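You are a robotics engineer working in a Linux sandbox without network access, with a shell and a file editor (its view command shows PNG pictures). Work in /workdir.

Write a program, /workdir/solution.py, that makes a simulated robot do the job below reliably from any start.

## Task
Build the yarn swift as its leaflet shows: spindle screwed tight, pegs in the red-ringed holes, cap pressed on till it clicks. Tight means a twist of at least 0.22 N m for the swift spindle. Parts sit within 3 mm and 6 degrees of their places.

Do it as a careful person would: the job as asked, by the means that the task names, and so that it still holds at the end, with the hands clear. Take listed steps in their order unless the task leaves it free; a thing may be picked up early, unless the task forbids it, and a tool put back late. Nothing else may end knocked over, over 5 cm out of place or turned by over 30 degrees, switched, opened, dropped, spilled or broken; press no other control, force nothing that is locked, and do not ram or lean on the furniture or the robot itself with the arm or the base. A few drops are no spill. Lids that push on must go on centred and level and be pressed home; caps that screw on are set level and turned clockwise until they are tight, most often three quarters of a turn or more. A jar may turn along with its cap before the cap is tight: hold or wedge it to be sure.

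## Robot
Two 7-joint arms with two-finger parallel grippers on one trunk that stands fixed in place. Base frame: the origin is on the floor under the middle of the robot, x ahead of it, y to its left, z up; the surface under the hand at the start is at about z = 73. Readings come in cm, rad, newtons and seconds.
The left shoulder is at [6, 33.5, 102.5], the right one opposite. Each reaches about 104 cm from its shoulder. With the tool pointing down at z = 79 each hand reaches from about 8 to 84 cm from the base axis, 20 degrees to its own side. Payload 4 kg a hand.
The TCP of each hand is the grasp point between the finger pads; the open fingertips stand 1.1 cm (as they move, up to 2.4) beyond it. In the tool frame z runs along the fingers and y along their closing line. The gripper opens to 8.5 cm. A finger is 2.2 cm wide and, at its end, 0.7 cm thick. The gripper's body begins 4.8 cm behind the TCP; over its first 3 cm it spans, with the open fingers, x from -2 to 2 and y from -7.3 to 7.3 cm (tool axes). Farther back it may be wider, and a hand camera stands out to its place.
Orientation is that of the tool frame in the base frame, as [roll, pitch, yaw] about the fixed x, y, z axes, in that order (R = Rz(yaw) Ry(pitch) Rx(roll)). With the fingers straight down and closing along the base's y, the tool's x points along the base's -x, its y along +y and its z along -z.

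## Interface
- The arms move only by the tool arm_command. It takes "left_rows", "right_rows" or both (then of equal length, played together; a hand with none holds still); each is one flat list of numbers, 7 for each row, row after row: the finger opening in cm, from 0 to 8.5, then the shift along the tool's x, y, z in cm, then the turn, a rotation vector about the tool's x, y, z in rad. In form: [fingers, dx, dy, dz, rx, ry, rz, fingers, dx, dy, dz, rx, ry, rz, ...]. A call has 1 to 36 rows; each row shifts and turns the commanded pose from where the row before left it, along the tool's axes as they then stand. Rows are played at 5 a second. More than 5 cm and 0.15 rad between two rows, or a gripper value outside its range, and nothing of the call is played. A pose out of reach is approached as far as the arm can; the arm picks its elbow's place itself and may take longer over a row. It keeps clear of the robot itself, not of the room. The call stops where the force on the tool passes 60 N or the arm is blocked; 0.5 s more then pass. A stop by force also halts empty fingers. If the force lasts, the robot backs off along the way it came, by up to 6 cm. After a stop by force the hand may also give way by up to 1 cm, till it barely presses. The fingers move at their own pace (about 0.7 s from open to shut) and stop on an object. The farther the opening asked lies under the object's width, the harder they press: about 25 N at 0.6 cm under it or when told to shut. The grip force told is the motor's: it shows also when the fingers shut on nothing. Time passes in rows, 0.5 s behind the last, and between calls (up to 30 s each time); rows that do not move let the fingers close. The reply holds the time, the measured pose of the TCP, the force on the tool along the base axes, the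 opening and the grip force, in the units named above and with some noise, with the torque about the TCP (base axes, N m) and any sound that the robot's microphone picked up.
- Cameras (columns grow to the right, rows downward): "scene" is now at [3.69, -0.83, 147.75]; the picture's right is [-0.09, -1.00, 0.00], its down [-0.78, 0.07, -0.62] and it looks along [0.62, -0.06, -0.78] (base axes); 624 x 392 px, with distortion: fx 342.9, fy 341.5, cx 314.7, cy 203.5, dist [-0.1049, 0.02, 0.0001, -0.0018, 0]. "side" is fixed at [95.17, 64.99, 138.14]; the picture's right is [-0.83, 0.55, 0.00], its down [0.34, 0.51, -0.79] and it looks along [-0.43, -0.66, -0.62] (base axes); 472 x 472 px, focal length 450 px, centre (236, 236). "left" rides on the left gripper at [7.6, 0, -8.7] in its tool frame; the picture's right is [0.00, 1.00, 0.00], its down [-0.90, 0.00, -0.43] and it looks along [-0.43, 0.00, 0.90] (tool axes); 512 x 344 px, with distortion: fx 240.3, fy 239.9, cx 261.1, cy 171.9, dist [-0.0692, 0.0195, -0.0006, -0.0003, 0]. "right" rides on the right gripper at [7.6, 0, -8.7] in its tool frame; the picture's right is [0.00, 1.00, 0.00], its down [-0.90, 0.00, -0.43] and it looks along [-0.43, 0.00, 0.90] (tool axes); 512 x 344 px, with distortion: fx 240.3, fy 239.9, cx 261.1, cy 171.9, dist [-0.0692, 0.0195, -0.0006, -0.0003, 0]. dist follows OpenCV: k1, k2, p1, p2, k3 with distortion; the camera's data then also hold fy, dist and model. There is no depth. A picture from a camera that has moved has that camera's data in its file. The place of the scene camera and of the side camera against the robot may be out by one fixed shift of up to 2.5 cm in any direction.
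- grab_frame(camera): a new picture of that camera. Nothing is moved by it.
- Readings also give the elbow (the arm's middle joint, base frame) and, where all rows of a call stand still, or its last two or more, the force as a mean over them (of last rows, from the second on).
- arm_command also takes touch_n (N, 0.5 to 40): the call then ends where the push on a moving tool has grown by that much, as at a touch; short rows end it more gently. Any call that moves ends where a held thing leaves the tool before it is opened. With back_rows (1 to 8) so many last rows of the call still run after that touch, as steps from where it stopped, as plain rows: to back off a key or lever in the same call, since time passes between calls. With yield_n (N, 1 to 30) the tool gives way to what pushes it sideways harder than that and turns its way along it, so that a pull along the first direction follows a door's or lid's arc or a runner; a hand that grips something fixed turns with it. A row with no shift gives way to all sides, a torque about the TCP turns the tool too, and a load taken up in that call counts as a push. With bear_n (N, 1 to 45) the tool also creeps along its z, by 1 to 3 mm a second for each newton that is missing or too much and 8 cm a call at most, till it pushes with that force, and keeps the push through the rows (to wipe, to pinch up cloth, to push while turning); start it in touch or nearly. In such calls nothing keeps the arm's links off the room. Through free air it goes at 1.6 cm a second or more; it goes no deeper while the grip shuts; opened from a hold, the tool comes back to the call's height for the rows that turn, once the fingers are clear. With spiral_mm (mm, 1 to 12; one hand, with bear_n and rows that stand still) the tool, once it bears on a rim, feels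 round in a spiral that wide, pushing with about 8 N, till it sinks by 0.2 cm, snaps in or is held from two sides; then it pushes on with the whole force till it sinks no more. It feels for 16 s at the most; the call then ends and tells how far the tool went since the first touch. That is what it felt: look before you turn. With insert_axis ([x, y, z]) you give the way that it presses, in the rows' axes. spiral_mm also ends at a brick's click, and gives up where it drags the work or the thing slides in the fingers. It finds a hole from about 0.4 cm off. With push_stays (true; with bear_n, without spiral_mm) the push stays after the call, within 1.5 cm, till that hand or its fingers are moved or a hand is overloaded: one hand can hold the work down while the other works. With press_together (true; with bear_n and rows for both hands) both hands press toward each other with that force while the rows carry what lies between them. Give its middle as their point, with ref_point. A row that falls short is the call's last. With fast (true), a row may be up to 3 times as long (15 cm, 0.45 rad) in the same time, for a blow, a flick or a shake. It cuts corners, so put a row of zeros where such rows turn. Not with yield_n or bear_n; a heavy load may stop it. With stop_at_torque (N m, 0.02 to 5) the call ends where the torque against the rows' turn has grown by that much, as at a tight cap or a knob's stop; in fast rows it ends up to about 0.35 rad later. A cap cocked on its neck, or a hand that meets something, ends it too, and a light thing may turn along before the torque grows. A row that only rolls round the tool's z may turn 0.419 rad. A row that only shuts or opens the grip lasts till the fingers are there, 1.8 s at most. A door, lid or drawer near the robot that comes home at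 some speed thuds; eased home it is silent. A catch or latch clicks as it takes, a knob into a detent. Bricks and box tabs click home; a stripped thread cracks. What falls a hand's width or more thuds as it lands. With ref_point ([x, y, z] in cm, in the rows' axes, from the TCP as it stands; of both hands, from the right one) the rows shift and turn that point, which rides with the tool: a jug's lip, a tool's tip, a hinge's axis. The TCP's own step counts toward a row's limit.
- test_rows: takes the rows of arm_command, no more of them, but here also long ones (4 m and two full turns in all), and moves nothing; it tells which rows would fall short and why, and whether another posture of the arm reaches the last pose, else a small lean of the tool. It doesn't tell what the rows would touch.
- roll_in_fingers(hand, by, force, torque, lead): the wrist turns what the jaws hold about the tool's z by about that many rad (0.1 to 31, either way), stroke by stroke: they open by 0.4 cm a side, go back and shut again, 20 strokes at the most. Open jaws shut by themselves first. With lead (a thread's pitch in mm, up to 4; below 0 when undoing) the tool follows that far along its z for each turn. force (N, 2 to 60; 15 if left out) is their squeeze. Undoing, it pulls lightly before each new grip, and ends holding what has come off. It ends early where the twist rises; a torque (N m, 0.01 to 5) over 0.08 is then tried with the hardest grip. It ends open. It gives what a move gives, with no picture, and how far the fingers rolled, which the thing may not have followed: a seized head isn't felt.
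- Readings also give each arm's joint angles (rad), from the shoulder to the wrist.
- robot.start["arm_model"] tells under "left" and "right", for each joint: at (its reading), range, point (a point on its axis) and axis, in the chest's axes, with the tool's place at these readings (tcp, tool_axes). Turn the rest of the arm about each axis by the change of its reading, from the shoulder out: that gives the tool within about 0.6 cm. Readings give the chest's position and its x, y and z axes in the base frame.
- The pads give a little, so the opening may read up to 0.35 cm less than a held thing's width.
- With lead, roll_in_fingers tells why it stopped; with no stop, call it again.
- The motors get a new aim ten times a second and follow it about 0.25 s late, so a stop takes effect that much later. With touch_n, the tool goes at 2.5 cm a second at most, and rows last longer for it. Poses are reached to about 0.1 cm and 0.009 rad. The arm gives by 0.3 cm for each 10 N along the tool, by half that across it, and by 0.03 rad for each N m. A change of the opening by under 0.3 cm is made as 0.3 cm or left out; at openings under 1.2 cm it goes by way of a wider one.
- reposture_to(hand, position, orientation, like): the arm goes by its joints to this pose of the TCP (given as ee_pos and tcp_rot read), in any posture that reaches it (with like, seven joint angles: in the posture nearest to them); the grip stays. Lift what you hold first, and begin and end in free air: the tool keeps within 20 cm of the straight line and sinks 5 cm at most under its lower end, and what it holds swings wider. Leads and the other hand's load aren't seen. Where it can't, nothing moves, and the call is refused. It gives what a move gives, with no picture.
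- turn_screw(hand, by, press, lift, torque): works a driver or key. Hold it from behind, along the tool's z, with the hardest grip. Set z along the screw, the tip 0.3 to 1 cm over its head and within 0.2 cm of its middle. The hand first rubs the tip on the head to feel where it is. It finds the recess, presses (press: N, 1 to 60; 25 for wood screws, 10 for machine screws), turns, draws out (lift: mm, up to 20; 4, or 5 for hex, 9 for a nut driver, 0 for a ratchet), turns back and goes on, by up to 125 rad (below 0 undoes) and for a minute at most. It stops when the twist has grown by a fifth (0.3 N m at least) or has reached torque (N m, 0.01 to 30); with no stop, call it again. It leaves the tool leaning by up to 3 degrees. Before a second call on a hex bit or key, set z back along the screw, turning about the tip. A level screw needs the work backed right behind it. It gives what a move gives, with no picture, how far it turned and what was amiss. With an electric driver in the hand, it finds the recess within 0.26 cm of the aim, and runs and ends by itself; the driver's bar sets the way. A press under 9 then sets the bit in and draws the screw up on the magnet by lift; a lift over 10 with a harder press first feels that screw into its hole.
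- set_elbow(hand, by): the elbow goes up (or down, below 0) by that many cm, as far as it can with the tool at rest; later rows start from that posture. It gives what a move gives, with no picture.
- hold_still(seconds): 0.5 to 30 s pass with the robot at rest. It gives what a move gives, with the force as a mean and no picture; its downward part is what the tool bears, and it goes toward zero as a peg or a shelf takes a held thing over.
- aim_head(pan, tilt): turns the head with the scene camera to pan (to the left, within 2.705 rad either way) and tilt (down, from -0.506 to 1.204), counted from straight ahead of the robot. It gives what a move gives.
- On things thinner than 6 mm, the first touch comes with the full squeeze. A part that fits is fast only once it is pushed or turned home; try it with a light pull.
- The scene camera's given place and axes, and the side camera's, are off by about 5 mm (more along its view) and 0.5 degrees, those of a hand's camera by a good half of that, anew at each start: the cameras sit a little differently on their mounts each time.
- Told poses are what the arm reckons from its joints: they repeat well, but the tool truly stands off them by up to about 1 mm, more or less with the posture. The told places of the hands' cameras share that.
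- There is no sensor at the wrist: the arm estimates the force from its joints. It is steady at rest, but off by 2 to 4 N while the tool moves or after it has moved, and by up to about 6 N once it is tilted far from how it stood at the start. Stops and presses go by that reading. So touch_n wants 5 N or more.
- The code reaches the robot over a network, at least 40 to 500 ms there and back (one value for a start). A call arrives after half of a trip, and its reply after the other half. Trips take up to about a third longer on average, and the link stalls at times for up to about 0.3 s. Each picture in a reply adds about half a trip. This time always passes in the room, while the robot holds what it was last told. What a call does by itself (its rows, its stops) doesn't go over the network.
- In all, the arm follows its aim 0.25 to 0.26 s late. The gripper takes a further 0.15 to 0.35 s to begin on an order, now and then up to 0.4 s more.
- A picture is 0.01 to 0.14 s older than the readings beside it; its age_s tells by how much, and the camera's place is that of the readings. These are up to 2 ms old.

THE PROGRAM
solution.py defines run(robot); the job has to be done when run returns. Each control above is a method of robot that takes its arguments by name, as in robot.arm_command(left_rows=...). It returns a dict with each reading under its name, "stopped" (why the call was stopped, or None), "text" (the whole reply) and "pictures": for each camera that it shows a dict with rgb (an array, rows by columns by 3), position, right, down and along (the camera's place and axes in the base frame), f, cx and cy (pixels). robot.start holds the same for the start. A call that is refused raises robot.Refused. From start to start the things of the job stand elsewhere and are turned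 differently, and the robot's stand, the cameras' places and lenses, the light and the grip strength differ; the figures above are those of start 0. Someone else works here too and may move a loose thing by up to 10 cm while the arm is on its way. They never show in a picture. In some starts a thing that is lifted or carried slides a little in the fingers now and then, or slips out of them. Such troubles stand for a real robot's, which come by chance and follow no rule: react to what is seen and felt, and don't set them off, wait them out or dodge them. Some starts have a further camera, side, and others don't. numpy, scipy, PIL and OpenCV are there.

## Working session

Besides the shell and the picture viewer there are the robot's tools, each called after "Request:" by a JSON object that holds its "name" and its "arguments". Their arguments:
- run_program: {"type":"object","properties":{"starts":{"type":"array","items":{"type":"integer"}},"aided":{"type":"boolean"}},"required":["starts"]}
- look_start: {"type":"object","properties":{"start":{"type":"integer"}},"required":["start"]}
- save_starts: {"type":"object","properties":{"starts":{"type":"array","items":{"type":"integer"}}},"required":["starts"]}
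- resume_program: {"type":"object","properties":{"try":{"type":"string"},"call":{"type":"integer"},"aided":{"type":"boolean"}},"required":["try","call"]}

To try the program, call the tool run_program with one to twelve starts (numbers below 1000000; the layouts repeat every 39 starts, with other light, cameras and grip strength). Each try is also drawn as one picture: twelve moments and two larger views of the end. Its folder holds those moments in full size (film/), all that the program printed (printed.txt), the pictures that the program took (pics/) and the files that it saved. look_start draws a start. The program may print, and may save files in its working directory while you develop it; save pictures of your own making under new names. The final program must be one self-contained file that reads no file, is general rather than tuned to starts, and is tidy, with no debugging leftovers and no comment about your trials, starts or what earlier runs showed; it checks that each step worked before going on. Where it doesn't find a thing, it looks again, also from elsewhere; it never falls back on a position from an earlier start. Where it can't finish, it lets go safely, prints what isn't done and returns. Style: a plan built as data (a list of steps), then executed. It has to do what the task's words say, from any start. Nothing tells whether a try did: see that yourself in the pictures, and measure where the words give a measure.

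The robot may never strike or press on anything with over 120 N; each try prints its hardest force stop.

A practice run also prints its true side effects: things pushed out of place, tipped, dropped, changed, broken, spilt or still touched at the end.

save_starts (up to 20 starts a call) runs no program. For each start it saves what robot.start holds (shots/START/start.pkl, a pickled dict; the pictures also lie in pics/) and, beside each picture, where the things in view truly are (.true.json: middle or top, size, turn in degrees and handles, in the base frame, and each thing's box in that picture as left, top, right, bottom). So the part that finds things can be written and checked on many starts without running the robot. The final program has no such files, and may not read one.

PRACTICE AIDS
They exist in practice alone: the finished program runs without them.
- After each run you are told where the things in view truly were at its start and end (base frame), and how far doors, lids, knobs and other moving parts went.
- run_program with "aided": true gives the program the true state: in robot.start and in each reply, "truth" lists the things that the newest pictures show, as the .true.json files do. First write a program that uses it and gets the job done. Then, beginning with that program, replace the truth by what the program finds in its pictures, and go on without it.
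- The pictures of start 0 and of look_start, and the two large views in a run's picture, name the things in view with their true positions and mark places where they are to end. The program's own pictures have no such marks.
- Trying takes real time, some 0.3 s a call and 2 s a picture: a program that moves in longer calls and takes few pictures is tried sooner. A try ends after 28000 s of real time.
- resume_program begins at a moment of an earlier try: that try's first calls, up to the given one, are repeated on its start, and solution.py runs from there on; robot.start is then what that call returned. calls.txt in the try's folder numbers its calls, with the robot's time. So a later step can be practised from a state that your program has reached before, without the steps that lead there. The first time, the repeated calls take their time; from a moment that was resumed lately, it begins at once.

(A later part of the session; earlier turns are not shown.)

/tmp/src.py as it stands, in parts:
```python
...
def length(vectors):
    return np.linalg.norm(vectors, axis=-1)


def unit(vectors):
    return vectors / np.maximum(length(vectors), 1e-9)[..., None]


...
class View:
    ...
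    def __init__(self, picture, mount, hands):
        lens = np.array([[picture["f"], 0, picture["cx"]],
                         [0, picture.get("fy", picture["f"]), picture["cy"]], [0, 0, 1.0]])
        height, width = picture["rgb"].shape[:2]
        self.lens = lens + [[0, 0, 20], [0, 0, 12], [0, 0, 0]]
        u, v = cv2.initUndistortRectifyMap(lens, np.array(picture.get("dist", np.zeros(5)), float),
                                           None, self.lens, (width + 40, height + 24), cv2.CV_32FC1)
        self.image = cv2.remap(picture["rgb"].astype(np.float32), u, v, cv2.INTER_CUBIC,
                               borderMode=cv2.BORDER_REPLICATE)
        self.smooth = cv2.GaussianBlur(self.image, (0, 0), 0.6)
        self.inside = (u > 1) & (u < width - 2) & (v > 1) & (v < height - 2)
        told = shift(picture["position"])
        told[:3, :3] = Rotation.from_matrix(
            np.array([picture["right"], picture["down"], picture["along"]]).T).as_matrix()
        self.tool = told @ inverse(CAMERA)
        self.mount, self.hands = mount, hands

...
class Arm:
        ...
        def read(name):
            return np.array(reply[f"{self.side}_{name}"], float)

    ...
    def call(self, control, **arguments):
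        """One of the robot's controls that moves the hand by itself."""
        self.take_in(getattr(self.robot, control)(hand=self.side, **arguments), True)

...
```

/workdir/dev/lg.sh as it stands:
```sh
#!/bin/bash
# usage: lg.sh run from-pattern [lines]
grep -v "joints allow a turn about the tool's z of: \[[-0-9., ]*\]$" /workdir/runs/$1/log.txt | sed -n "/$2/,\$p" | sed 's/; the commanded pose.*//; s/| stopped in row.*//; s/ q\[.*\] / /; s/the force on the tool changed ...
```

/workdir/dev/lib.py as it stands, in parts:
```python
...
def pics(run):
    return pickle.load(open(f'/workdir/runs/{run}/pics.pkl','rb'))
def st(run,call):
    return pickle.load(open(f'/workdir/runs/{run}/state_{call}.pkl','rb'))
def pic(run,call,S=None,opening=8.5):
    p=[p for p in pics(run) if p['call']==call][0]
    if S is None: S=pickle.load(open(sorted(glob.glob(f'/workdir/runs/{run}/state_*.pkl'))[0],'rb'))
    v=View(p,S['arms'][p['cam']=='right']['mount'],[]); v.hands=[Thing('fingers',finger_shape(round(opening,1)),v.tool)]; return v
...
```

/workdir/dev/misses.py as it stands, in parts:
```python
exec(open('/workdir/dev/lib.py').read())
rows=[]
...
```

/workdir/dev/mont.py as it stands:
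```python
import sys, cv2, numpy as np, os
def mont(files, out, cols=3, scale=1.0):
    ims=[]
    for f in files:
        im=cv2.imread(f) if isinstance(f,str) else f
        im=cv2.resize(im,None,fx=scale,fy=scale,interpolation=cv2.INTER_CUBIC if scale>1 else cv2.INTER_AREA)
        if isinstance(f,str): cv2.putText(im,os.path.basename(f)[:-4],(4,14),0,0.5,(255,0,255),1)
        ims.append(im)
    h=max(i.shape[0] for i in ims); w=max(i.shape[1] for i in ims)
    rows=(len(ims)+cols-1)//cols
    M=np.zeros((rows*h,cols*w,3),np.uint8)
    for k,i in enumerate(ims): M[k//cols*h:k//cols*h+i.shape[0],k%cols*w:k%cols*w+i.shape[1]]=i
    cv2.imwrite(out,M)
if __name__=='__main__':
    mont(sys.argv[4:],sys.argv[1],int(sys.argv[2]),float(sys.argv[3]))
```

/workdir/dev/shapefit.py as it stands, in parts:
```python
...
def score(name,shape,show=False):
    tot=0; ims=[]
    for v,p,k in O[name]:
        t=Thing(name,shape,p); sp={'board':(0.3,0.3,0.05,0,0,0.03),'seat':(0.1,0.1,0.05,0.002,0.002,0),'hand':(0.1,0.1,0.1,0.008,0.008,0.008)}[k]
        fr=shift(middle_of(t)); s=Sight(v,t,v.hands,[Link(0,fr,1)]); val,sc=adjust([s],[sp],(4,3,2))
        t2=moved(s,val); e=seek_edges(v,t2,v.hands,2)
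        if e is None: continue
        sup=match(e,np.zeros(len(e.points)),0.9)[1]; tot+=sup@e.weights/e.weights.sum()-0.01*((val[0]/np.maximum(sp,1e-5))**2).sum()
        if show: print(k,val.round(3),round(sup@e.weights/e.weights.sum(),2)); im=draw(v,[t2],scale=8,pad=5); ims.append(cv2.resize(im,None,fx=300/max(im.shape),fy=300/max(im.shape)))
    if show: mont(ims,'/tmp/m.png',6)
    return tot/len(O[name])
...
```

Request:
{"name": "run_program", "arguments": {"starts": [40,41,42,43,44,45,46,47,48,49]}}

```text
start 40: the program ran to its end; ended at 151 s after 65 calls; force stops 0; side effects: none; picture: runs/023_start40/film.png
truly, at the start (base frame, cm): swift foot middle [58.0, 9.1, 74.9], turned 73.0 degrees; short cross bar middle [57.2, 22.0, 74.9], turned 2.0 degrees; white nylon washer middle [50.5, 31.8, 74.9], turned -88.0 degrees; dark swift arm middle [40.8, 18.6, 74.7], turned -88.0 degrees; pale swift arm middle [42.0, -25.4, 74.7], turned -88.0 degrees; skein peg middle [57.0, -28.0, 78.9], turned -88.0 degrees; skein peg middle [57.3, -37.0, 78.9], turned -88.0 degrees; skein peg middle [65.0, -27.8, 78.9], turned -88.0 degrees; skein peg middle [65.3, -36.8, 78.9], turned -88.0 degrees; swift spindle middle [57.2, 32.8, 76.1], turned 146.0 degrees; red spindle cap middle [69.7, -12.5, 75.2], turned -104.0 degrees; green work board middle [65.4, -2.8, 74.4], turned -88.0 degrees
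truly, at the end (base frame, cm): swift foot middle [55.6, 12.3, 74.9], turned 1.0 degrees; short cross bar middle [55.7, 17.7, 76.2], turned 31.0 degrees; white nylon washer middle [50.5, 31.8, 74.9], turned -88.0 degrees; dark swift arm middle [40.8, 18.6, 74.7], turned -88.0 degrees; pale swift arm middle [42.0, -25.4, 74.7], turned -88.0 degrees; skein peg middle [57.0, -28.0, 78.9], turned -88.0 degrees; skein peg middle [57.3, -37.0, 78.9], turned -88.0 degrees; skein peg middle [65.0, -27.8, 78.9], turned -88.0 degrees; skein peg middle [65.3, -36.8, 78.9], turned -88.0 degrees; swift spindle middle [57.2, 32.8, 76.1], turned 148.0 degrees; red spindle cap middle [69.7, -12.5, 75.2], turned -104.0 degrees; red jumper middle [52.5, -62.4, 75.3], its own corners (two of the hem, then the upper outer ends) [[49.4, -56.2, 73.3], [61.4, -71.1, 73.3], [52.9, -69.6, 76.5], [49.7, -60.5, 73.1]], the middle of its top edge [58.8, -62.4, 73.4], 18% lying open
cross bar (fit): the left hand did not get there (stopped in row 9 (left hand): the held thing left the tool; the commanded pose is now the measured one)
cross bar (fit): the cross bar is not where it was
cross bar (fit): the cross bar does not show anywhere
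Not done Step(action='fit', part='cross bar')
sim time 151.2 calls 65

start 41: the program ran to its end; ended at 771 s after 286 calls; force stops 0; side effects: none; picture: runs/023_start41/film.png
truly, at the start (base frame, cm): swift foot middle [66.9, 4.5, 74.9], turned 76.0 degrees; short cross bar middle [67.2, 28.6, 74.9], turned 128.0 degrees; white nylon washer middle [57.4, 43.3, 74.9], turned -91.0 degrees; dark swift arm middle [47.3, 30.4, 74.7], turned -91.0 degrees; pale swift arm middle [46.8, -13.6, 74.7], turned -91.0 degrees; skein peg middle [61.7, -16.7, 78.9], turned -91.0 degrees; skein peg middle [61.6, -25.7, 78.9], turned -91.0 degrees; skein peg middle [69.7, -16.8, 78.9], turned -91.0 degrees; skein peg middle [69.6, -25.8, 78.9], turned -91.0 degrees; swift spindle middle [69.5, 50.6, 76.0], turned 15.0 degrees; red spindle cap middle [71.1, -30.6, 75.2], turned -63.0 degrees; red jumper middle [57.5, -52.5, 75.3], its own corners (two of the hem, then the upper outer ends) [[54.4, -46.2, 73.3], [66.4, -61.1, 73.3], [57.9, -59.6, 76.5], [54.7, -50.5, 73.1]], the middle of its top edge [63.8, -52.4, 73.4], 18% lying open; green work board middle [71.0, 8.1, 74.4], turned -91.0 degrees
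truly, at the end (base frame, cm): swift foot middle [61.5, 4.1, 74.9], turned 89.0 degrees; short cross bar middle [61.5, 4.2, 74.9], turned 179.0 degrees; white nylon washer middle [61.5, 4.1, 79.5], turned -117.0 degrees; dark swift arm middle [61.5, 4.1, 80.5], turned -46.0 degrees; pale swift arm middle [61.5, 4.2, 80.5], turned -136.0 degrees; skein peg middle [51.8, 14.2, 84.7], turned -75.0 degrees; skein peg middle [71.1, -6.0, 84.7], turned -91.0 degrees; skein peg middle [51.4, -5.5, 84.7], turned -73.0 degrees; skein peg middle [71.6, 13.9, 84.7], turned -74.0 degrees; swift spindle middle [61.5, 4.1, 78.4], turned -158.0 degrees; red spindle cap middle [61.1, -3.9, 77.2], turned -9.0 degrees; red jumper middle [57.5, -52.5, 75.3], its own corners (two of the hem, then the upper outer ends) [[54.4, -46.2, 73.3], [66.4, -61.1, 73.3], [57.9, -59.6, 76.5], [54.7, -50.5, 73.1]], the middle of its top edge [63.8, -52.4, 73.4], 18% lying open
foot (set out): the fingers met something above the foot
DROP pale arm [-0.12 -0.22] at call 157
pale arm (fit): dropped
peg 1 (fit): the right hand has no free way
peg 4 (fit): the right hand has no free way
DROP cap [ 0.12 -0.52] at call 269
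cap (fit): dropped
cap (fit): no hand can take the cap as it lies
cap (fit): the cap is not where it was
Not done Step(action='fit', part='cap')
sim time 771.3 calls 286

start 42: the program ran to its end; ended at 586 s after 171 calls; force stops 0; side effects: none; picture: runs/023_start42/film.png
truly, at the start (base frame, cm): swift foot middle [64.4, 8.0, 74.9], turned -94.0 degrees; short cross bar middle [77.9, 19.8, 74.9], turned 76.0 degrees; white nylon washer middle [60.5, 31.7, 74.9], turned -90.0 degrees; dark swift arm middle [50.5, 18.7, 74.7], turned -90.0 degrees; pale swift arm middle [54.5, -31.3, 74.7], turned -76.0 degrees; skein peg middle [65.3, -28.3, 78.9], turned -90.0 degrees; skein peg middle [65.3, -37.3, 78.9], turned -90.0 degrees; skein peg middle [73.3, -28.4, 78.9], turned -90.0 degrees; skein peg middle [73.3, -37.4, 78.9], turned -90.0 degrees; swift spindle middle [62.2, 38.4, 76.0], turned -27.0 degrees; red spindle cap middle [68.0, -45.0, 75.2], turned 20.0 degrees
truly, at the end (base frame, cm): swift foot middle [58.9, -5.9, 74.9], turned -90.0 degrees; short cross bar middle [58.9, -5.8, 74.9], turned 0.0 degrees; white nylon washer middle [58.9, -5.9, 79.5], turned -107.0 degrees; dark swift arm middle [54.2, -12.3, 76.7], turned -38.0 degrees; pale swift arm middle [54.5, -31.3, 74.7], turned -76.0 degrees; skein peg middle [65.3, -28.3, 78.9], turned -90.0 degrees; skein peg middle [65.3, -37.3, 78.9], turned -90.0 degrees; skein peg middle [73.3, -28.4, 78.9], turned -90.0 degrees; skein peg middle [73.3, -37.4, 78.9], turned -90.0 degrees; swift spindle middle [58.9, -5.9, 78.4], turned 123.0 degrees; red spindle cap middle [68.0, -45.0, 75.2], turned 20.0 degrees; red jumper middle [62.5, -62.4, 75.3],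 its own corners (two of the hem, then the upper outer ends) [[59.4, -56.2, 73.3], [71.4, -71.1, 73.3], [62.9, -69.6, 76.5], [59.7, -60.5, 73.1]], the middle of its top edge [68.8, -62.4, 73.4], 18% lying open
foot (set out): the foot is not where it was
DROP dark arm [-4.82 -6.42] at call 121
dark arm (fit): dropped
dark arm (fit): the dark arm does not show anywhere
dark arm (fit): the dark arm does not show anywhere
Not done Step(action='fit', part='dark arm')
sim time 585.6 calls 171

start 43: the program ran to its end; ended at 807 s after 195 calls; force stops 0; side effects: none; picture: runs/023_start43/film.png
truly, at the start (base frame, cm): swift foot middle [41.2, 6.7, 74.9], turned -120.0 degrees; short cross bar middle [42.7, 25.6, 74.9], turned 26.0 degrees; white nylon washer middle [39.4, 35.8, 74.9], turned -93.0 degrees; dark swift arm middle [28.9, 23.2, 74.7], turned -93.0 degrees; pale swift arm middle [26.9, -20.7, 74.7], turned -93.0 degrees; skein peg middle [41.7, -24.4, 78.9], turned -93.0 degrees; skein peg middle [41.3, -33.4, 78.9], turned -93.0 degrees; skein peg middle [49.7, -24.8, 78.9], turned -93.0 degrees; skein peg middle [49.3, -33.7, 78.9], turned -93.0 degrees; swift spindle middle [57.0, 32.3, 76.0], turned -51.0 degrees; red spindle cap middle [55.3, -39.8, 75.2], turned -100.0 degrees; yarn swift leaflet middle [70.9, -0.7, 87.2], turned -93.0 degrees; green work board middle [51.8, 0.2, 74.4], turned -93.0 degrees; red jumper middle [37.5, -57.4, 75.3], its own corners (two of the hem, then the upper outer ends) [[34.4, -51.2, 73.3], [46.4, -66.1, 73.3], [37.9, -64.6, 76.5], [34.7, -55.5, 73.1]], the middle of its top edge [43.8, -57.4, 73.4], 18% lying open
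truly, at the end (base frame, cm): swift foot middle [42.4, -1.6, 74.9], turned -92.0 degrees; short cross bar middle [42.4, -1.6, 74.9], turned -3.0 degrees; white nylon washer middle [38.3, 2.3, 74.1], turned -173.0 degrees; dark swift arm middle [45.7, 2.8, 76.7], turned -49.0 degrees; pale swift arm middle [26.9, -20.7, 74.7], turned -93.0 degrees; skein peg middle [41.7, -24.4, 78.9], turned -93.0 degrees; skein peg middle [41.3, -33.4, 78.9], turned -93.0 degrees; skein peg middle [49.7, -24.8, 78.9], turned -93.0 degrees; skein peg middle [49.3, -33.7, 78.9], turned -93.0 degrees; swift spindle middle [42.4, -1.6, 78.4], turned -55.0 degrees; red spindle cap middle [55.3, -39.8, 75.2], turned -100.0 degrees; red jumper middle [37.5, -57.4, 75.3], its own corners (two of the hem, then the upper outer ends) [[34.4, -51.2, 73.3], [46.4, -66.1, 73.3], [37.9, -64.6, 76.5], [34.7, -55.5, 73.1]], the middle of its top edge [43.8, -57.4, 73.4], 18% lying open
cross bar (fit): the cross bar is not where it was
DROP washer [-0.67  0.22] at call 121
washer (fit): dropped
DROP dark arm [-0.04  1.68] at call 136
dark arm (fit): dropped
dark arm (fit): the dark arm does not show anywhere
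dark arm (fit): the dark arm does not show anywhere
Not done Step(action='fit', part='dark arm')
sim time 806.7 calls 195

start 44: the program ran to its end; ended at 718 s after 205 calls; force stops 0; side effects: none; picture: runs/023_start44/film.png
truly, at the start (base frame, cm): swift foot middle [66.5, 7.7, 74.9], turned -14.0 degrees; short cross bar middle [55.0, 24.4, 74.9], turned -82.0 degrees; white nylon washer middle [58.3, 37.8, 74.9], turned -90.0 degrees; dark swift arm middle [48.3, 24.8, 74.7], turned -90.0 degrees; pale swift arm middle [50.0, -20.9, 74.7], turned -95.0 degrees; skein peg middle [63.2, -22.2, 78.9], turned -90.0 degrees; skein peg middle [63.2, -31.2, 78.9], turned -90.0 degrees; skein peg middle [71.2, -22.2, 78.9], turned -90.0 degrees; skein peg middle [71.2, -31.2, 78.9], turned -90.0 degrees; swift spindle middle [70.3, 34.3, 76.1], turned -59.0 degrees; red spindle cap middle [76.3, -28.5, 75.2], turned 53.0 degrees; green work board middle [72.3, 2.8, 74.4], turned -90.0 degrees; red jumper middle [62.5, -57.4, 75.3], its own corners (two of the hem, then the upper outer ends) [[59.4, -51.2, 73.3], [71.4, -66.1, 73.3], [62.9, -64.6, 76.5], [59.7, -55.5, 73.1]], the middle of its top edge [68.8, -57.4, 73.4], 18% lying open
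truly, at the end (base frame, cm): swift foot middle [63.0, 4.9, 74.9], turned -91.0 degrees; short cross bar middle [63.0, 4.9, 74.9], turned 179.0 degrees; white nylon washer middle [63.0, 4.9, 79.5], turned -107.0 degrees; dark swift arm middle [63.0, 4.9, 80.5], turned -46.0 degrees; pale swift arm middle [62.4, 7.1, 81.5], turned -143.0 degrees; skein peg middle [63.2, -22.2, 78.9], turned -90.0 degrees; skein peg middle [63.2, -31.2, 78.9], turned -90.0 degrees; skein peg middle [71.2, -22.2, 78.9], turned -90.0 degrees; skein peg middle [71.2, -31.2, 78.9], turned -90.0 degrees; swift spindle middle [63.0, 4.9, 78.4], turned -167.0 degrees; red spindle cap middle [76.3, -28.5, 75.2], turned 53.0 degrees; red jumper middle [62.5, -57.4, 75.3], its own corners (two of the hem, then the upper outer ends) [[59.4, -51.2, 73.3], [71.4, -66.1, 73.3], [62.9, -64.6, 76.5], [59.7, -55.5, 73.1]], the middle of its top edge [68.8, -57.4, 73.4], 18% lying open
foot (set out): the left hand did not get there (stopped in row 8 (left hand): the held thing left the tool; the commanded pose is now the measured one)
DROP pale arm [0.82 1.16] at call 155
pale arm (fit): dropped
pale arm (fit): the pale arm does not show anywhere
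pale arm (fit): the pale arm does not show anywhere
Not done Step(action='fit', part='pale arm')
sim time 717.5 calls 205

start 45: the program ran to its end; ended at 704 s after 218 calls; force stops 0; side effects: none; picture: runs/023_start45/film.png
truly, at the start (base frame, cm): swift foot middle [59.6, -9.9, 74.9], turned 116.0 degrees; short cross bar middle [65.0, 17.5, 74.9], turned 0.0 degrees; white nylon washer middle [58.4, 27.4, 74.9], turned -90.0 degrees; dark swift arm middle [48.5, 14.4, 74.7], turned -90.0 degrees; pale swift arm middle [48.6, -29.6, 74.7], turned -90.0 degrees; skein peg middle [63.6, -32.6, 78.9], turned -90.0 degrees; skein peg middle [63.6, -41.6, 78.9], turned -90.0 degrees; skein peg middle [71.6, -32.5, 78.9], turned -90.0 degrees; skein peg middle [71.6, -41.5, 78.9], turned -90.0 degrees; swift spindle middle [60.3, 33.9, 76.0], turned 3.0 degrees; red spindle cap middle [60.8, -23.0, 75.2], turned 68.0 degrees; green work board middle [72.5, -7.5, 74.4], turned -90.0 degrees
truly, at the end (base frame, cm): swift foot middle [63.0, -2.7, 74.9], turned 91.0 degrees; short cross bar middle [63.0, -2.7, 74.9], turned 1.0 degrees; white nylon washer middle [56.1, 2.7, 74.1], turned -105.0 degrees; dark swift arm middle [58.9, -5.9, 76.7], turned -48.0 degrees; pale swift arm middle [48.6, -29.6, 74.7], turned -90.0 degrees; skein peg middle [63.6, -32.6, 78.9], turned -90.0 degrees; skein peg middle [63.6, -41.6, 78.9], turned -90.0 degrees; skein peg middle [71.6, -32.5, 78.9], turned -90.0 degrees; skein peg middle [71.6, -41.5, 78.9], turned -90.0 degrees; swift spindle middle [63.0, -2.7, 78.4], turned -175.0 degrees; red spindle cap middle [60.9, -23.0, 75.2], turned 68.0 degrees; red jumper middle [62.5,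 -67.4, 75.3], its own corners (two of the hem, then the upper outer ends) [[59.4, -61.2, 73.3], [71.4, -76.1, 73.3], [62.9, -74.6, 76.5], [59.7, -65.5, 73.1]], the middle of its top edge [68.8, -67.4, 73.4], 18% lying open
DROP cross bar [-1.4 -2.1] at call 32
cross bar (fit): dropped
cross bar (fit): the cross bar met something on its way down
DROP spindle [ 0.96 -1.78] at call 74
spindle (fit): dropped
spindle (fit): the spindle is not where it was
DROP washer [-5.07  3.99] at call 153
washer (fit): dropped
DROP dark arm [-0.59  0.22] at call 167
dark arm (fit): dropped
dark arm (fit): the dark arm does not show anywhere
dark arm (fit): the dark arm does not show anywhere
Not done Step(action='fit', part='dark arm')
sim time 704.2 calls 218

start 46: the program ran to its end; ended at 726 s after 202 calls; force stops 0; side effects: none; picture: runs/023_start46/film.png
truly, at the start (base frame, cm): swift foot middle [53.3, -2.3, 74.9], turned 32.0 degrees; short cross bar middle [57.5, 29.9, 74.9], turned 167.0 degrees; white nylon washer middle [48.6, 37.4, 74.9], turned -90.0 degrees; dark swift arm middle [38.7, 24.3, 74.7], turned -90.0 degrees; pale swift arm middle [38.1, -22.8, 74.7], turned -84.0 degrees; skein peg middle [54.0, -22.6, 78.9], turned -90.0 degrees; skein peg middle [54.0, -31.6, 78.9], turned -90.0 degrees; skein peg middle [62.0, -22.5, 78.9], turned -90.0 degrees; skein peg middle [62.0, -31.5, 78.9], turned -90.0 degrees; swift spindle middle [62.3, 40.3, 76.0], turned 126.0 degrees; red spindle cap middle [63.8, -38.8, 75.2], turned 70.0 degrees; red jumper middle [47.5, -57.4, 75.3], its own corners (two of the hem, then the upper outer ends) [[44.4, -51.2, 73.3], [56.4, -66.1, 73.3], [47.9, -64.6, 76.5], [44.7, -55.5, 73.1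]], the middle of its top edge [53.8, -57.4, 73.4], 18% lying open; green work board middle [62.8, 2.5, 74.4], turned -90.0 degrees; yarn swift leaflet middle [81.9, 2.6, 87.2], turned -90.0 degrees
truly, at the end (base frame, cm): swift foot middle [51.9, -1.7, 74.9], turned 90.0 degrees; short cross bar middle [51.9, -1.6, 74.9], turned 180.0 degrees; white nylon washer middle [47.6, -7.2, 74.1], turned -137.0 degrees; dark swift arm middle [46.0, -4.7, 76.7], turned -40.0 degrees; pale swift arm middle [38.1, -22.8, 74.7], turned -84.0 degrees; skein peg middle [54.0, -22.6, 78.9], turned -90.0 degrees; skein peg middle [54.0, -31.6, 78.9], turned -90.0 degrees; skein peg middle [62.0, -22.5, 78.9], turned -90.0 degrees; skein peg middle [62.0, -31.5, 78.9], turned -90.0 degrees; swift spindle middle [51.9, -1.7, 78.4], turned 10.0 degrees; red spindle cap middle [63.7, -38.8, 75.2], turned 70.0 degrees; red jumper middle [47.5, -57.4, 75.3], its own corners (two of the hem, then the upper outer ends) [[44.4, -51.2, 73.3], [56.4, -66.1, 73.3], [47.9, -64.6, 76.5], [44.7, -55.5, 73.1]], the middle of its top edge [53.8, -57.4, 73.4], 18% lying open
cross bar (fit): the left hand did not get there (stopped in row 10 (left hand): the held thing left the tool; the commanded pose is now the measured one)
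spindle (fit): the left hand did not get there (stopped in row 11 (left hand): the held thing left the tool; the commanded pose is now the measured one)
DROP washer [-3.6  -5.96] at call 137
washer (fit): dropped
DROP dark arm [-3.26  0.12] at call 152
dark arm (fit): dropped
dark arm (fit): the dark arm does not show anywhere
dark arm (fit): the dark arm does not show anywhere
Not done Step(action='fit', part='dark arm')
sim time 726.4 calls 202

start 47: the program ran to its end; ended at 573 s after 181 calls; force stops 0; side effects: none; picture: runs/023_start47/film.png
truly, at the start (base frame, cm): swift foot middle [50.9, -2.1, 74.9], turned -78.0 degrees; short cross bar middle [61.6, 24.8, 74.9], turned -75.0 degrees; white nylon washer middle [50.7, 38.2, 74.9], turned -90.0 degrees; dark swift arm middle [40.8, 25.2, 74.7], turned -90.0 degrees; pale swift arm middle [41.0, -18.8, 74.7], turned -90.0 degrees; skein peg middle [56.0, -21.7, 78.9], turned -90.0 degrees; skein peg middle [56.1, -30.7, 78.9], turned -90.0 degrees; skein peg middle [64.0, -21.7, 78.9], turned -90.0 degrees; skein peg middle [64.1, -30.7, 78.9], turned -90.0 degrees; swift spindle middle [70.0, 31.5, 76.0], turned -10.0 degrees; red spindle cap middle [58.1, -16.0, 75.2], turned -80.0 degrees; red jumper middle [52.5, -57.4, 75.3], its own corners (two of the hem, then the upper outer ends) [[49.4, -51.2, 73.3], [61.4, -66.1, 73.3], [52.9, -64.6, 76.5], [49.7, -55.5, 73.1]], the middle of its top edge [58.8, -57.4, 73.4], 18% lying open; green work board middle [64.9, 3.3, 74.4], turned -90.0 degrees; yarn swift leaflet middle [84.0, 3.4, 87.2], turned -90.0 degrees
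truly, at the end (base frame, cm): swift foot middle [55.5, 0.8, 74.9], turned -90.0 degrees; short cross bar middle [55.5, 0.8, 74.9], turned 180.0 degrees; white nylon washer middle [55.6, 0.8, 79.5], turned -120.0 degrees; dark swift arm middle [55.5, 0.8, 80.5], turned -46.0 degrees; pale swift arm middle [55.5, 0.8, 80.5], turned -136.0 degrees; skein peg middle [71.9, -16.7, 74.8], turned -147.0 degrees; skein peg middle [56.1, -30.7, 78.9], turned -90.0 degrees; skein peg middle [64.0, -21.7, 78.9], turned -90.0 degrees; skein peg middle [64.1, -30.7, 78.9], turned -90.0 degrees; swift spindle middle [55.5, 0.8, 78.4], turned 125.0 degrees; red spindle cap middle [58.1, -16.0, 75.2], turned -80.0 degrees; red jumper middle [52.5, -57.4, 75.3], its own corners (two of the hem, then the upper outer ends) [[49.4, -51.2, 73.3], [61.4, -66.1, 73.3], [52.9, -64.6, 76.5], [49.7, -55.5, 73.1]], the middle of its top edge [58.8, -57.4, 73.4], 18% lying open
DROP peg 1 [0.5  0.79] at call 166
peg 1 (fit): dropped
peg 1 (fit): no hand can take the peg 1 as it lies
peg 1 (fit): no hand can take the peg 1 as it lies
Not done Step(action='fit', part='peg 1')
sim time 573.1 calls 181

start 48: the program ran to its end; ended at 910 s after 335 calls; force stops 0; side effects: none; picture: runs/023_start48/film.png
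truly, at the start (base frame, cm): swift foot middle [64.0, -14.9, 74.9], turned 5.0 degrees; short cross bar middle [71.2, 11.5, 74.9], turned 32.0 degrees; white nylon washer middle [60.3, 23.1, 74.9], turned -91.0 degrees; dark swift arm middle [50.0, 10.3, 74.7], turned -91.0 degrees; pale swift arm middle [48.9, -33.7, 74.7], turned -91.0 degrees; skein peg middle [63.8, -37.1, 78.9], turned -91.0 degrees; skein peg middle [63.6, -46.0, 78.9], turned -91.0 degrees; skein peg middle [71.8, -37.3, 78.9], turned -91.0 degrees; skein peg middle [71.6, -46.3, 78.9], turned -91.0 degrees; swift spindle middle [73.4, 28.7, 76.0], turned 22.0 degrees; red spindle cap middle [72.3, -33.1, 75.2], turned 113.0 degrees; red jumper middle [62.5, -72.4, 75.3], its own corners (two of the hem, then the upper outer ends) [[59.4, -66.2, 73.3], [71.4, -81.1, 73.3], [62.9, -79.6, 76.5], [59.7, -70.5, 73.1]], the middle of its top edge [68.8, -72.4, 73.4], 18% lying open
truly, at the end (base frame, cm): swift foot middle [64.1, -10.1, 74.9], turned -92.0 degrees; short cross bar middle [64.1, -10.0, 74.9], turned -2.0 degrees; white nylon washer middle [64.1, -10.0, 79.5], turned -107.0 degrees; dark swift arm middle [64.2, -10.1, 80.5], turned -46.0 degrees; pale swift arm middle [64.1, -10.0, 80.5], turned -136.0 degrees; skein peg middle [54.5, 0.1, 84.7], turned 74.0 degrees; skein peg middle [73.8, -20.2, 84.7], turned -77.0 degrees; skein peg middle [54.1, -19.8, 84.7], turned -61.0 degrees; skein peg middle [74.2, -0.4, 84.7], turned -76.0 degrees; swift spindle middle [64.1, -10.1, 78.4], turned -174.0 degrees; red spindle cap middle [64.1, -10.1, 82.8], turned 136.0 degrees; red jumper middle [62.5, -72.4, 75.3], its own corners (two of the hem, then the upper outer ends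) [[59.4, -66.2, 73.3], [71.4, -81.1, 73.3], [62.9, -79.6, 76.5], [59.7, -70.5, 73.1]], the middle of its top edge [68.8, -72.4, 73.4], 18% lying open
DROP peg 1 [-1.44 -0.59] at call 167
peg 1 (fit): dropped
DROP peg 4 [-0.91 -1.9 ] at call 257
peg 4 (fit): dropped
DROP cap [-1.35 -5.02] at call 284
cap (fit): dropped
sim time 909.6 calls 335

start 49: the program ran to its end; ended at 181 s after 76 calls; force stops 0; side effects: none; picture: runs/023_start49/film.png
truly, at the start (base frame, cm): swift foot middle [65.4, -6.9, 74.9], turned -165.0 degrees; short cross bar middle [60.6, 13.1, 74.9], turned -18.0 degrees; white nylon washer middle [55.3, 27.4, 74.9], turned -91.0 degrees; dark swift arm middle [45.1, 14.5, 74.7], turned -91.0 degrees; pale swift arm middle [42.6, -35.3, 74.7], turned -90.0 degrees; skein peg middle [59.4, -32.7, 78.9], turned -91.0 degrees; skein peg middle [59.2, -41.7, 78.9], turned -91.0 degrees; skein peg middle [67.4, -32.8, 78.9], turned -91.0 degrees; skein peg middle [67.2, -41.8, 78.9], turned -91.0 degrees; swift spindle middle [67.5, 30.0, 76.1], turned 55.0 degrees; red spindle cap middle [55.0, -16.6, 75.2], turned -2.0 degrees; green work board middle [68.7, -7.8, 74.4], turned -91.0 degrees; red jumper middle [57.5, -67.4, 75.3], its own corners (two of the hem, then the upper outer ends) [[54.4, -61.2, 73.3], [66.4, -76.1, 73.3], [57.9, -74.6, 76.5], [54.7, -65.5, 73.1]], the middle of its top edge [63.8, -67.4, 73.4], 18% lying open
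truly, at the end (base frame, cm): swift foot middle [59.5, 1.8, 74.9], turned 179.0 degrees; short cross bar middle [59.5, 1.8, 74.9], turned -91.0 degrees; white nylon washer middle [55.3, 27.4, 74.9], turned -91.0 degrees; dark swift arm middle [45.1, 14.5, 74.7], turned -91.0 degrees; pale swift arm middle [42.6, -35.3, 74.7], turned -90.0 degrees; skein peg middle [59.4, -32.7, 78.9], turned -91.0 degrees; skein peg middle [59.2, -41.7, 78.9], turned -91.0 degrees; skein peg middle [67.4, -32.8, 78.9], turned -91.0 degrees; skein peg middle [67.2, -41.8, 78.9], turned -91.0 degrees; swift spindle middle [64.7, -3.3, 76.0], turned 19.0 degrees; red spindle cap middle [55.0, -16.6, 75.2], turned -2.0 degrees; green work board middle [68.7, -7.8, 74.4], turned -91.0 degrees; yarn swift leaflet middle [87.8, -8.1, 87.2], turned -91.0 degrees
DROP spindle [5.96 1.5 ] at call 55
spindle (fit): dropped
spindle (fit): the spindle is not where it was
spindle (fit): the left hand has no free way
Not done Step(action='fit', part='spindle')
sim time 180.9 calls 76
```

```bash
cd /workdir && cat > dev/endviews.py <<'EOF'
exec(open('/workdir/dev/lib.py').read())
ims=[]
for spec in sys.argv[1:]:
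    run,*call=spec.split(':')
    calls=sorted(int(f.split('_')[-1][:-4]) for f in glob.glob(f'/workdir/runs/{run}/state_*.pkl')); S=st(run,calls[-1])
    hub=S['things']['foot'][1][:3,3]; P=pics(run)
    if call: p=[p for p in P if p['call']>=int(call[0])][0]
    else:
        def cost(p):
            d=hub-np.array(p['position']); return -np.dot(unit(d),p['along'])*100+abs(length(d)-30)*0.5
        p=min(P[-10:],key=cost)
    im=p['rgb'][:,:,::-1].copy(); cv2.putText(im,f'{run} #{p["call"]}',(2,14),0,0.5,(255,0,255)); ims.append(im)
while len(ims)%3: ims.append(ims[0]*0)
cv2.imwrite('/tmp/m.png',np.vstack([np.hstack(ims[i:i+3]) for i in range(0,len(ims),3)]))
EOF
python3 dev/endviews.py 023_start40 023_start41 023_start42 023_start43 023_start44 023_start45 023_start46 023_start47 023_start49
```

```text
(no output)
```

View /tmp/m.png

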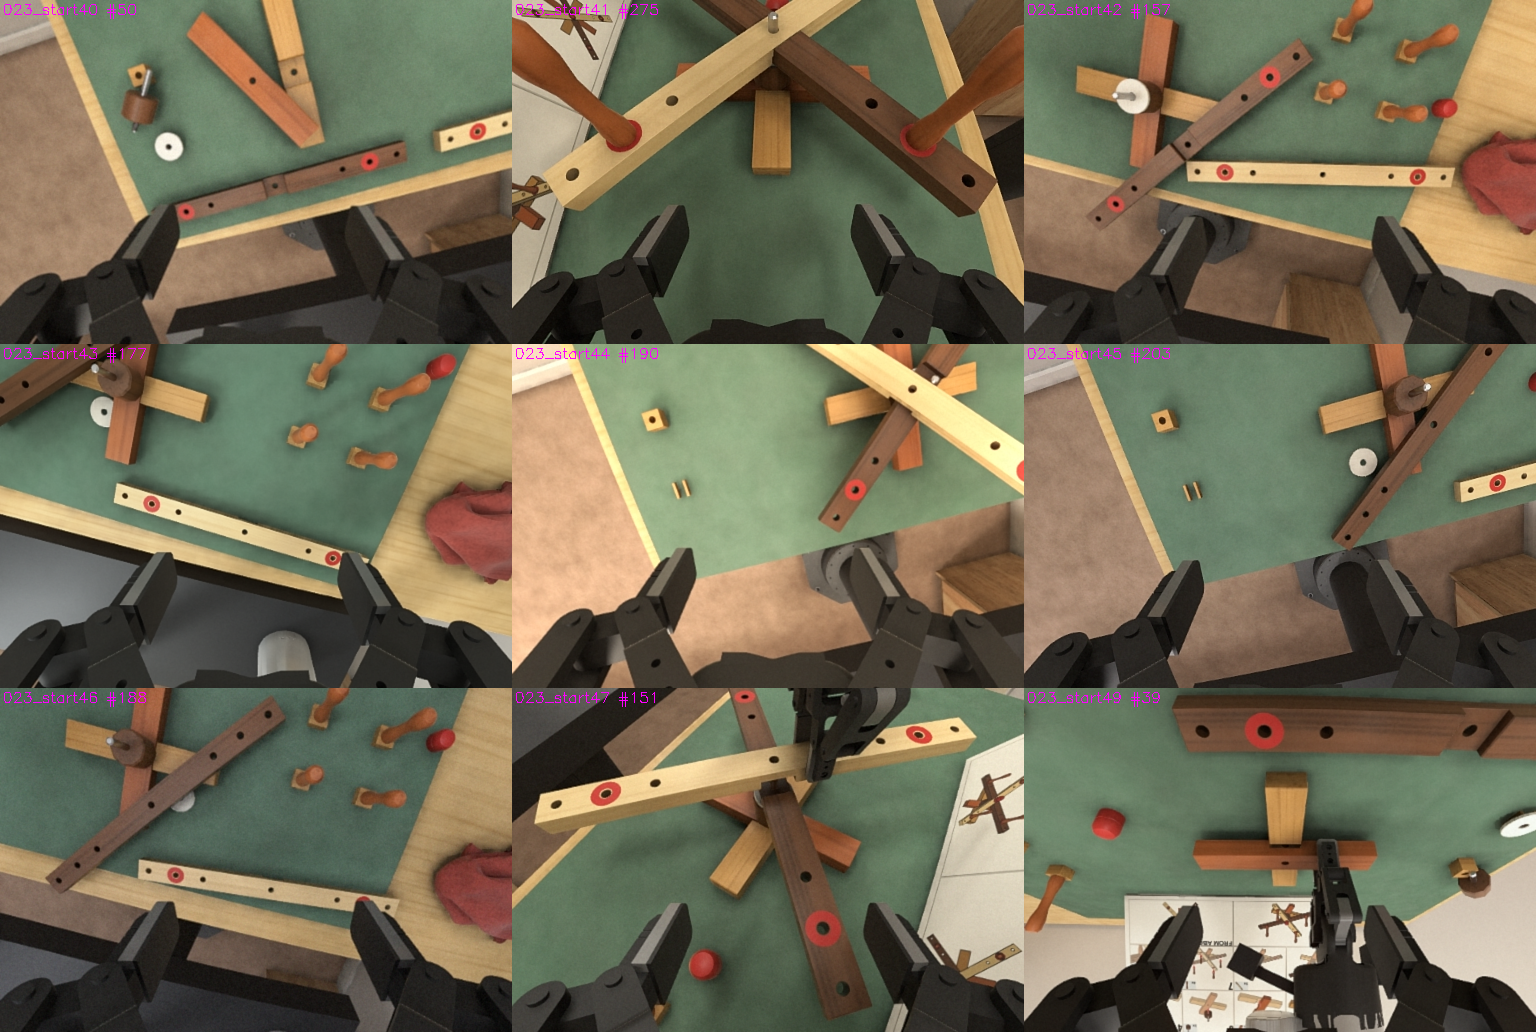

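```bash
cd /workdir && dev/lg.sh 023_start41 "^set_out" 30 | cut -c1-200; echo ...; grep -B12 "SETBACK in travel: the right hand has no free" runs/023_start41/log.txt | grep -v "joints allow\|^      " | cut -c1-220; echo; dev/lg.sh 023_start49 "^DROP" 90 | cut -c1-180 | grep -v "^find_again\|^locate\|^compare\|^turns"
```

```text
set_out foot
pick foot [right cost 0.0 open 5.6]
  #14 t49.5 r n10  p[66.0, 1.27, 81.49] w5.64 F[-0.8, 0.4, 1.4] M[0.09, -0.29, -0.05] 
locate foot 
     fit1 locate [-0.004  0.021  0.     0.    -0.    -0.002] foot:140/157
  #16 t50.9 r n2  p[66.05, 1.35, 80.47] w5.64 F[0.9, 0.9, 1.4] M[-0.02, 0.02, -0.06]  
  #17 t53.3 r n10 {'touch_n': 8} p[65.96, 1.31, 77.83] w5.64 F[-0.2, 0.3, 2.9] M[-0.05, -0.11, -0.04] stopped in row 8: TOUCH
  SETBACK in pick: the fingers met something above the foot
  SETBACK in set_out: the fingers met something above the foot
recover foot
  #18 t55.2 l n6  p[55.12, 30.33, 95.94] w8.52 F[-1.9, 0.5, -1.8] M[0.11, -0.29, -0.17]  
  #19 t56.5 r n1  p[66.0, 1.32, 77.82] w7.12 F[0.5, 0.5, 1.7] M[-0.05, -0.16, -0.05]  
  #20 t58.4 r n6  p[66.04, 1.37, 82.84] w7.12 F[-0.6, 0.3, -0.5] M[-0.01, -0.33, -0.14]  
search  
watch left   
  #21 t61.5 l n11  p[62.65, 20.88, 83.77] w8.52 F[-0.2, 2.7, -1.0] M[-0.43, 0.04, -0.17] 
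find_again foot 
locate foot 
     fit2 locate [ 0.063 -0.014  0.    -0.     0.     0.002] foot:1/192
set_out foot
pick foot [left cost 0.1 open 5.6]
park right
  #23 t73.7 r n18  p[42.92, -45.94, 99.84] w7.12 F[2.1, 2.1, 2.2] M[-0.23, 0.15, -0.05] 
  #24 t77.3 l n12  p[62.5, 11.34, 81.41] w5.64 F[-0.1, -0.3, -1.8] M[0.22, 0.0, 0.02] 
locate foot 
     fit3 locate [-0.011 -0.033 -0.    -0.     0.    -0.001] foot:135/155
  #26 t78.7 l n2  p[62.48, 11.32, 80.42] w5.64 F[0.4, 0.9, -1.9] M[0.07, 0.02, 0.0]  
  #27 t81.4 l n10 {'touch_n': 8} p[62.43, 11.32, 76.38] w5.64 F[0.4, 0.1, 0.1] M[0.19, 0.0, 0.11] 
  #28 t83.4 l n1  p[62.44, 11.32, 76.37] w3.4 F[0.8, 0.0, 0.1] M[0.23, 0.01, 0.11]  
  #29 t85.1 l n5  p[62.44, 11.33, 79.4] w3.4 F[0.9, 1.0, -3.6] M[0.14, 0.13, -0.2]  
...
locate peg 1 
     fit33 locate [-0.09   0.014  0.     0.     0.     0.   ] peg:73/97
  #167 t527.9 arm_com r n2  p[61.68, -16.74, 87.15] w4.08 F[1.1, 0.5, 1.5] M[0.03, 0.03, 0.01]  
  #168 t530.6 arm_com r n10 {'touch_n': 8} p[61.61, -16.68, 83.11] w4.04 F[1.0, -0.3, 4.4] M[-0.1, 0.16, 0.04] q[0.2, 0.8, -0.1, 1.3, 0.1, 1.0, 0.4] 
  #169 t532.5 arm_com r n1  p[61.62, -16.67, 83.14] w1.8 F[0.9, -0.1, 4.5] M[-0.13, 0.14, 0.05]  
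  #170 t534.2 arm_com r n5  p[61.68, -16.69, 86.16] w1.76 F[0.3, -0.2, 1.5] M[0.04, -0.08, -0.28]  
travel right 
park left
  #171 t537.7 arm_com l n13  p[42.96, 45.94, 99.92] w8.52 F[0.8, 0.7, -0.4] M[0.01, 0.15, -0.06] q[-0.4, 0.2, -0.0, 1.7, 0.0, 1.2, 1.4] 
park right
  #172 t542.1 arm_com r n14  p[42.92, -46.01, 99.76] w1.76 F[0.3, 1.8, 2.7] M[-0.27, -0.04, -0.24] q[-0.5, 0.3, -0.2, 1.7, 0.0, 1.2, 1.3] 
  SETBACK in travel: the right hand has no free way
--
locate peg 4 
     fit50 locate [-0.043  0.086  0.    -0.    -0.    -0.   ] peg:27/47
  #241 t662.9 arm_com r n2  p[69.28, -25.94, 86.98] w4.04 F[1.0, 0.1, 1.8] M[-0.06, 0.18, -0.15]  
  #242 t665.6 arm_com r n10 {'touch_n': 8} p[69.27, -25.95, 82.92] w4.04 F[0.8, 0.3, 2.2] M[0.05, 0.2, -0.08] q[-0.1, 0.8, -0.2, 1.5, -0.0, 0.5, 0.5] 
  #243 t667.6 arm_com r n1  p[69.28, -25.95, 82.95] w1.76 F[1.0, 0.2, 2.2] M[0.06, 0.21, -0.07]  
  #244 t669.3 arm_com r n5  p[69.28, -25.93, 86.02] w1.76 F[0.2, 0.6, 0.8] M[-0.03, -0.09, -0.1]  
travel right 
park left
  #245 t676.0 arm_com l n24  p[43.07, 46.01, 99.72] w8.52 F[1.1, 2.7, -0.6] M[-0.2, 0.19, 0.04] q[-1.1, 0.5, -1.2, 1.7, 0.5, 1.3, 0.9] 
park right
  #246 t680.2 arm_com r n13  p[42.94, -45.93, 99.75] w1.76 F[1.2, 3.4, 1.1] M[-0.4, 0.08, 0.02] q[-0.6, 0.3, -0.3, 1.7, 0.1, 1.2, 1.3] 
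  SETBACK in travel: the right hand has no free way

DROP spindle [5.96 1.5 ]
  #56 t131.9 r n1  p[65.23, 2.45, 82.09] w5.44 F[-0.2, 3.2, 1.8] M[-0.59, 0.05, -0.25]  
  #57 t133.1 r n1  p[65.23, 2.45, 82.09] w3.44 F[-0.3, 3.3, 1.7] M[-0.59, 0.04, -0.23]  
=== dropped spindle at call 57
  SETBACK in fit: dropped
recover spindle
  #58 t134.3 l n1  p[43.06, 46.02, 99.7] w5.92 F[1.0, -0.1, 1.7] M[0.11, 0.09, -0.09]  
  #59 t135.3 r n1  p[65.23, 2.45, 82.09] w4.97 F[-0.2, 3.4, 1.9] M[-0.65, 0.06, -0.24]  
  #60 t137.1 r n6  p[65.2, 2.5, 87.07] w4.97 F[1.5, 3.2, -0.4] M[-0.39, 0.2, -0.08]  
search  
watch left   
  #61 t140.9 l n13  p[60.76, 20.17, 83.4] w8.51 F[-1.7, 0.1, -0.3] M[0.26, -0.18, -0.15] 
     fit10 locate [ 0.06  -0.018  0.018 -0.    -0.    -0.   ] [ 0.004 -0.01   0.     0.    -0.     0.001] foot:119/145 cros:147/161
     fit11 compare [-0.042  0.01   0.003 -0.005  0.006  0.   ] [ 0.022  0.033 -0.019  0.001 -0.    -0.   ] [-0.     0.002  0.     0.    -0.     0.001] [0.   0.   0.05 0.   0.   0. 
     fit12 compare [ 0.026  0.061  0.601 -0.007  0.005 -0.   ] [-0.005 -0.008 -0.011  0.001 -0.     0.   ] [-0.     0.     0.     0.    -0.     0.001] [-0.     0.     0.041  0.    
park left
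  #63 t144.8 l n13  p[43.07, 46.05, 99.68] w8.51 F[0.6, 0.2, 1.2] M[0.22, -0.05, -0.29] 
park right
  #64 t151.0 r n28  p[42.88, -46.0, 99.84] w4.97 F[2.1, -0.7, 0.4] M[0.11, 0.46, -0.15] 
  #65 t154.9 l n13  p[57.27, 14.23, 100.85] w8.51 F[-0.6, 1.1, -0.7] M[-0.02, 0.0, -0.07] 
  #65 t154.9 r n13  p[56.55, -29.68, 100.93] w8.51 F[1.3, -0.3, 0.0] M[-0.02, 0.12, -0.14] 
     fit13 compare [-0.021 -0.019 -0.014  0.001 -0.002 -0.   ] [ 0.051 -0.019 -0.031  0.    -0.    -0.   ] [ 0.004  0.005  0.    -0.     0.    -0.006] [ 0.    0.    0.01 -0.    0. 
     fit14 compare [-0.038 -0.003  0.012 -0.     0.001 -0.   ] [ 0.007 -0.001 -0.025  0.    -0.    -0.   ] [ 0.004  0.004  0.    -0.     0.    -0.007] [ 0.     0.     0.022 -0.    
fit spindle
set_aside spindle 
pick spindle [right cost 5.3 open 6.4]
  #68 t160.3 r n13  p[64.97, -4.83, 82.15] w6.44 F[1.4, -1.5, 1.1] M[-0.02, 0.13, 0.0] 
     fit15 locate [-0.017  0.122 -0.     0.    -0.     0.055] spin:21/142
  SETBACK in pick: the spindle is not where it was
  SETBACK in set_aside: the spindle is not where it was
  SETBACK in fit: the spindle is not where it was
recover spindle
  #70 t161.7 r n1  p[64.97, -4.83, 82.16] w7.92 F[1.5, -1.6, 0.9] M[0.01, 0.17, 0.02]  
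  #71 t163.5 r n6  p[64.87, -4.83, 87.14] w7.92 F[1.4, -0.8, 0.3] M[0.02, 0.3, -0.14]  
search  
watch right   
watch left   
  #72 t171.0 l n12  p[59.76, 9.8, 85.61] w8.51 F[-0.3, 0.0, 0.5] M[0.31, 0.01, -0.27] 
     fit16 locate [ 0.069 -0.009  0.012 -0.     0.     0.   ] [ 0.001 -0.003  0.     0.    -0.     0.001] foot:100/121 cros:136/145
     fit17 locate [ 0.106  0.736  0.    -0.     0.     0.016] spin:38/136
fit spindle
set_aside spindle 
pick spindle [left cost 5.2 open 6.4]
park right
  #74 t174.5 r n5  p[64.85, -4.86, 87.47] w8.51 F[2.5, -0.4, -1.8] M[-0.12, 0.44, -0.25]  
park left
  #75 t179.1 l n15  p[42.93, 45.97, 99.67] w6.41 F[0.5, -1.0, -0.5] M[0.42, 0.0, -0.17] 
  SETBACK in travel: the left hand has no free way
  SETBACK in pick: the left hand has no free way
  SETBACK in set_aside: the left hand has no free way
  SETBACK in fit: the left hand has no free way
=== gave up at call 75
      foot       [59.58  1.85 73.85]  179.3
      cross bar  [59.58  1.85 73.85]  -90.7
      spindle    [64.7  -4.38 75.9 ] [0.06 1.   0.  ] 81.7
give_up left
park left
give_up right
park right
  #76 t180.9 r n5  p[64.79, -4.99, 88.25] w8.51 F[0.2, 0.7, -0.6] M[-0.25, 0.05, -0.04]  
```

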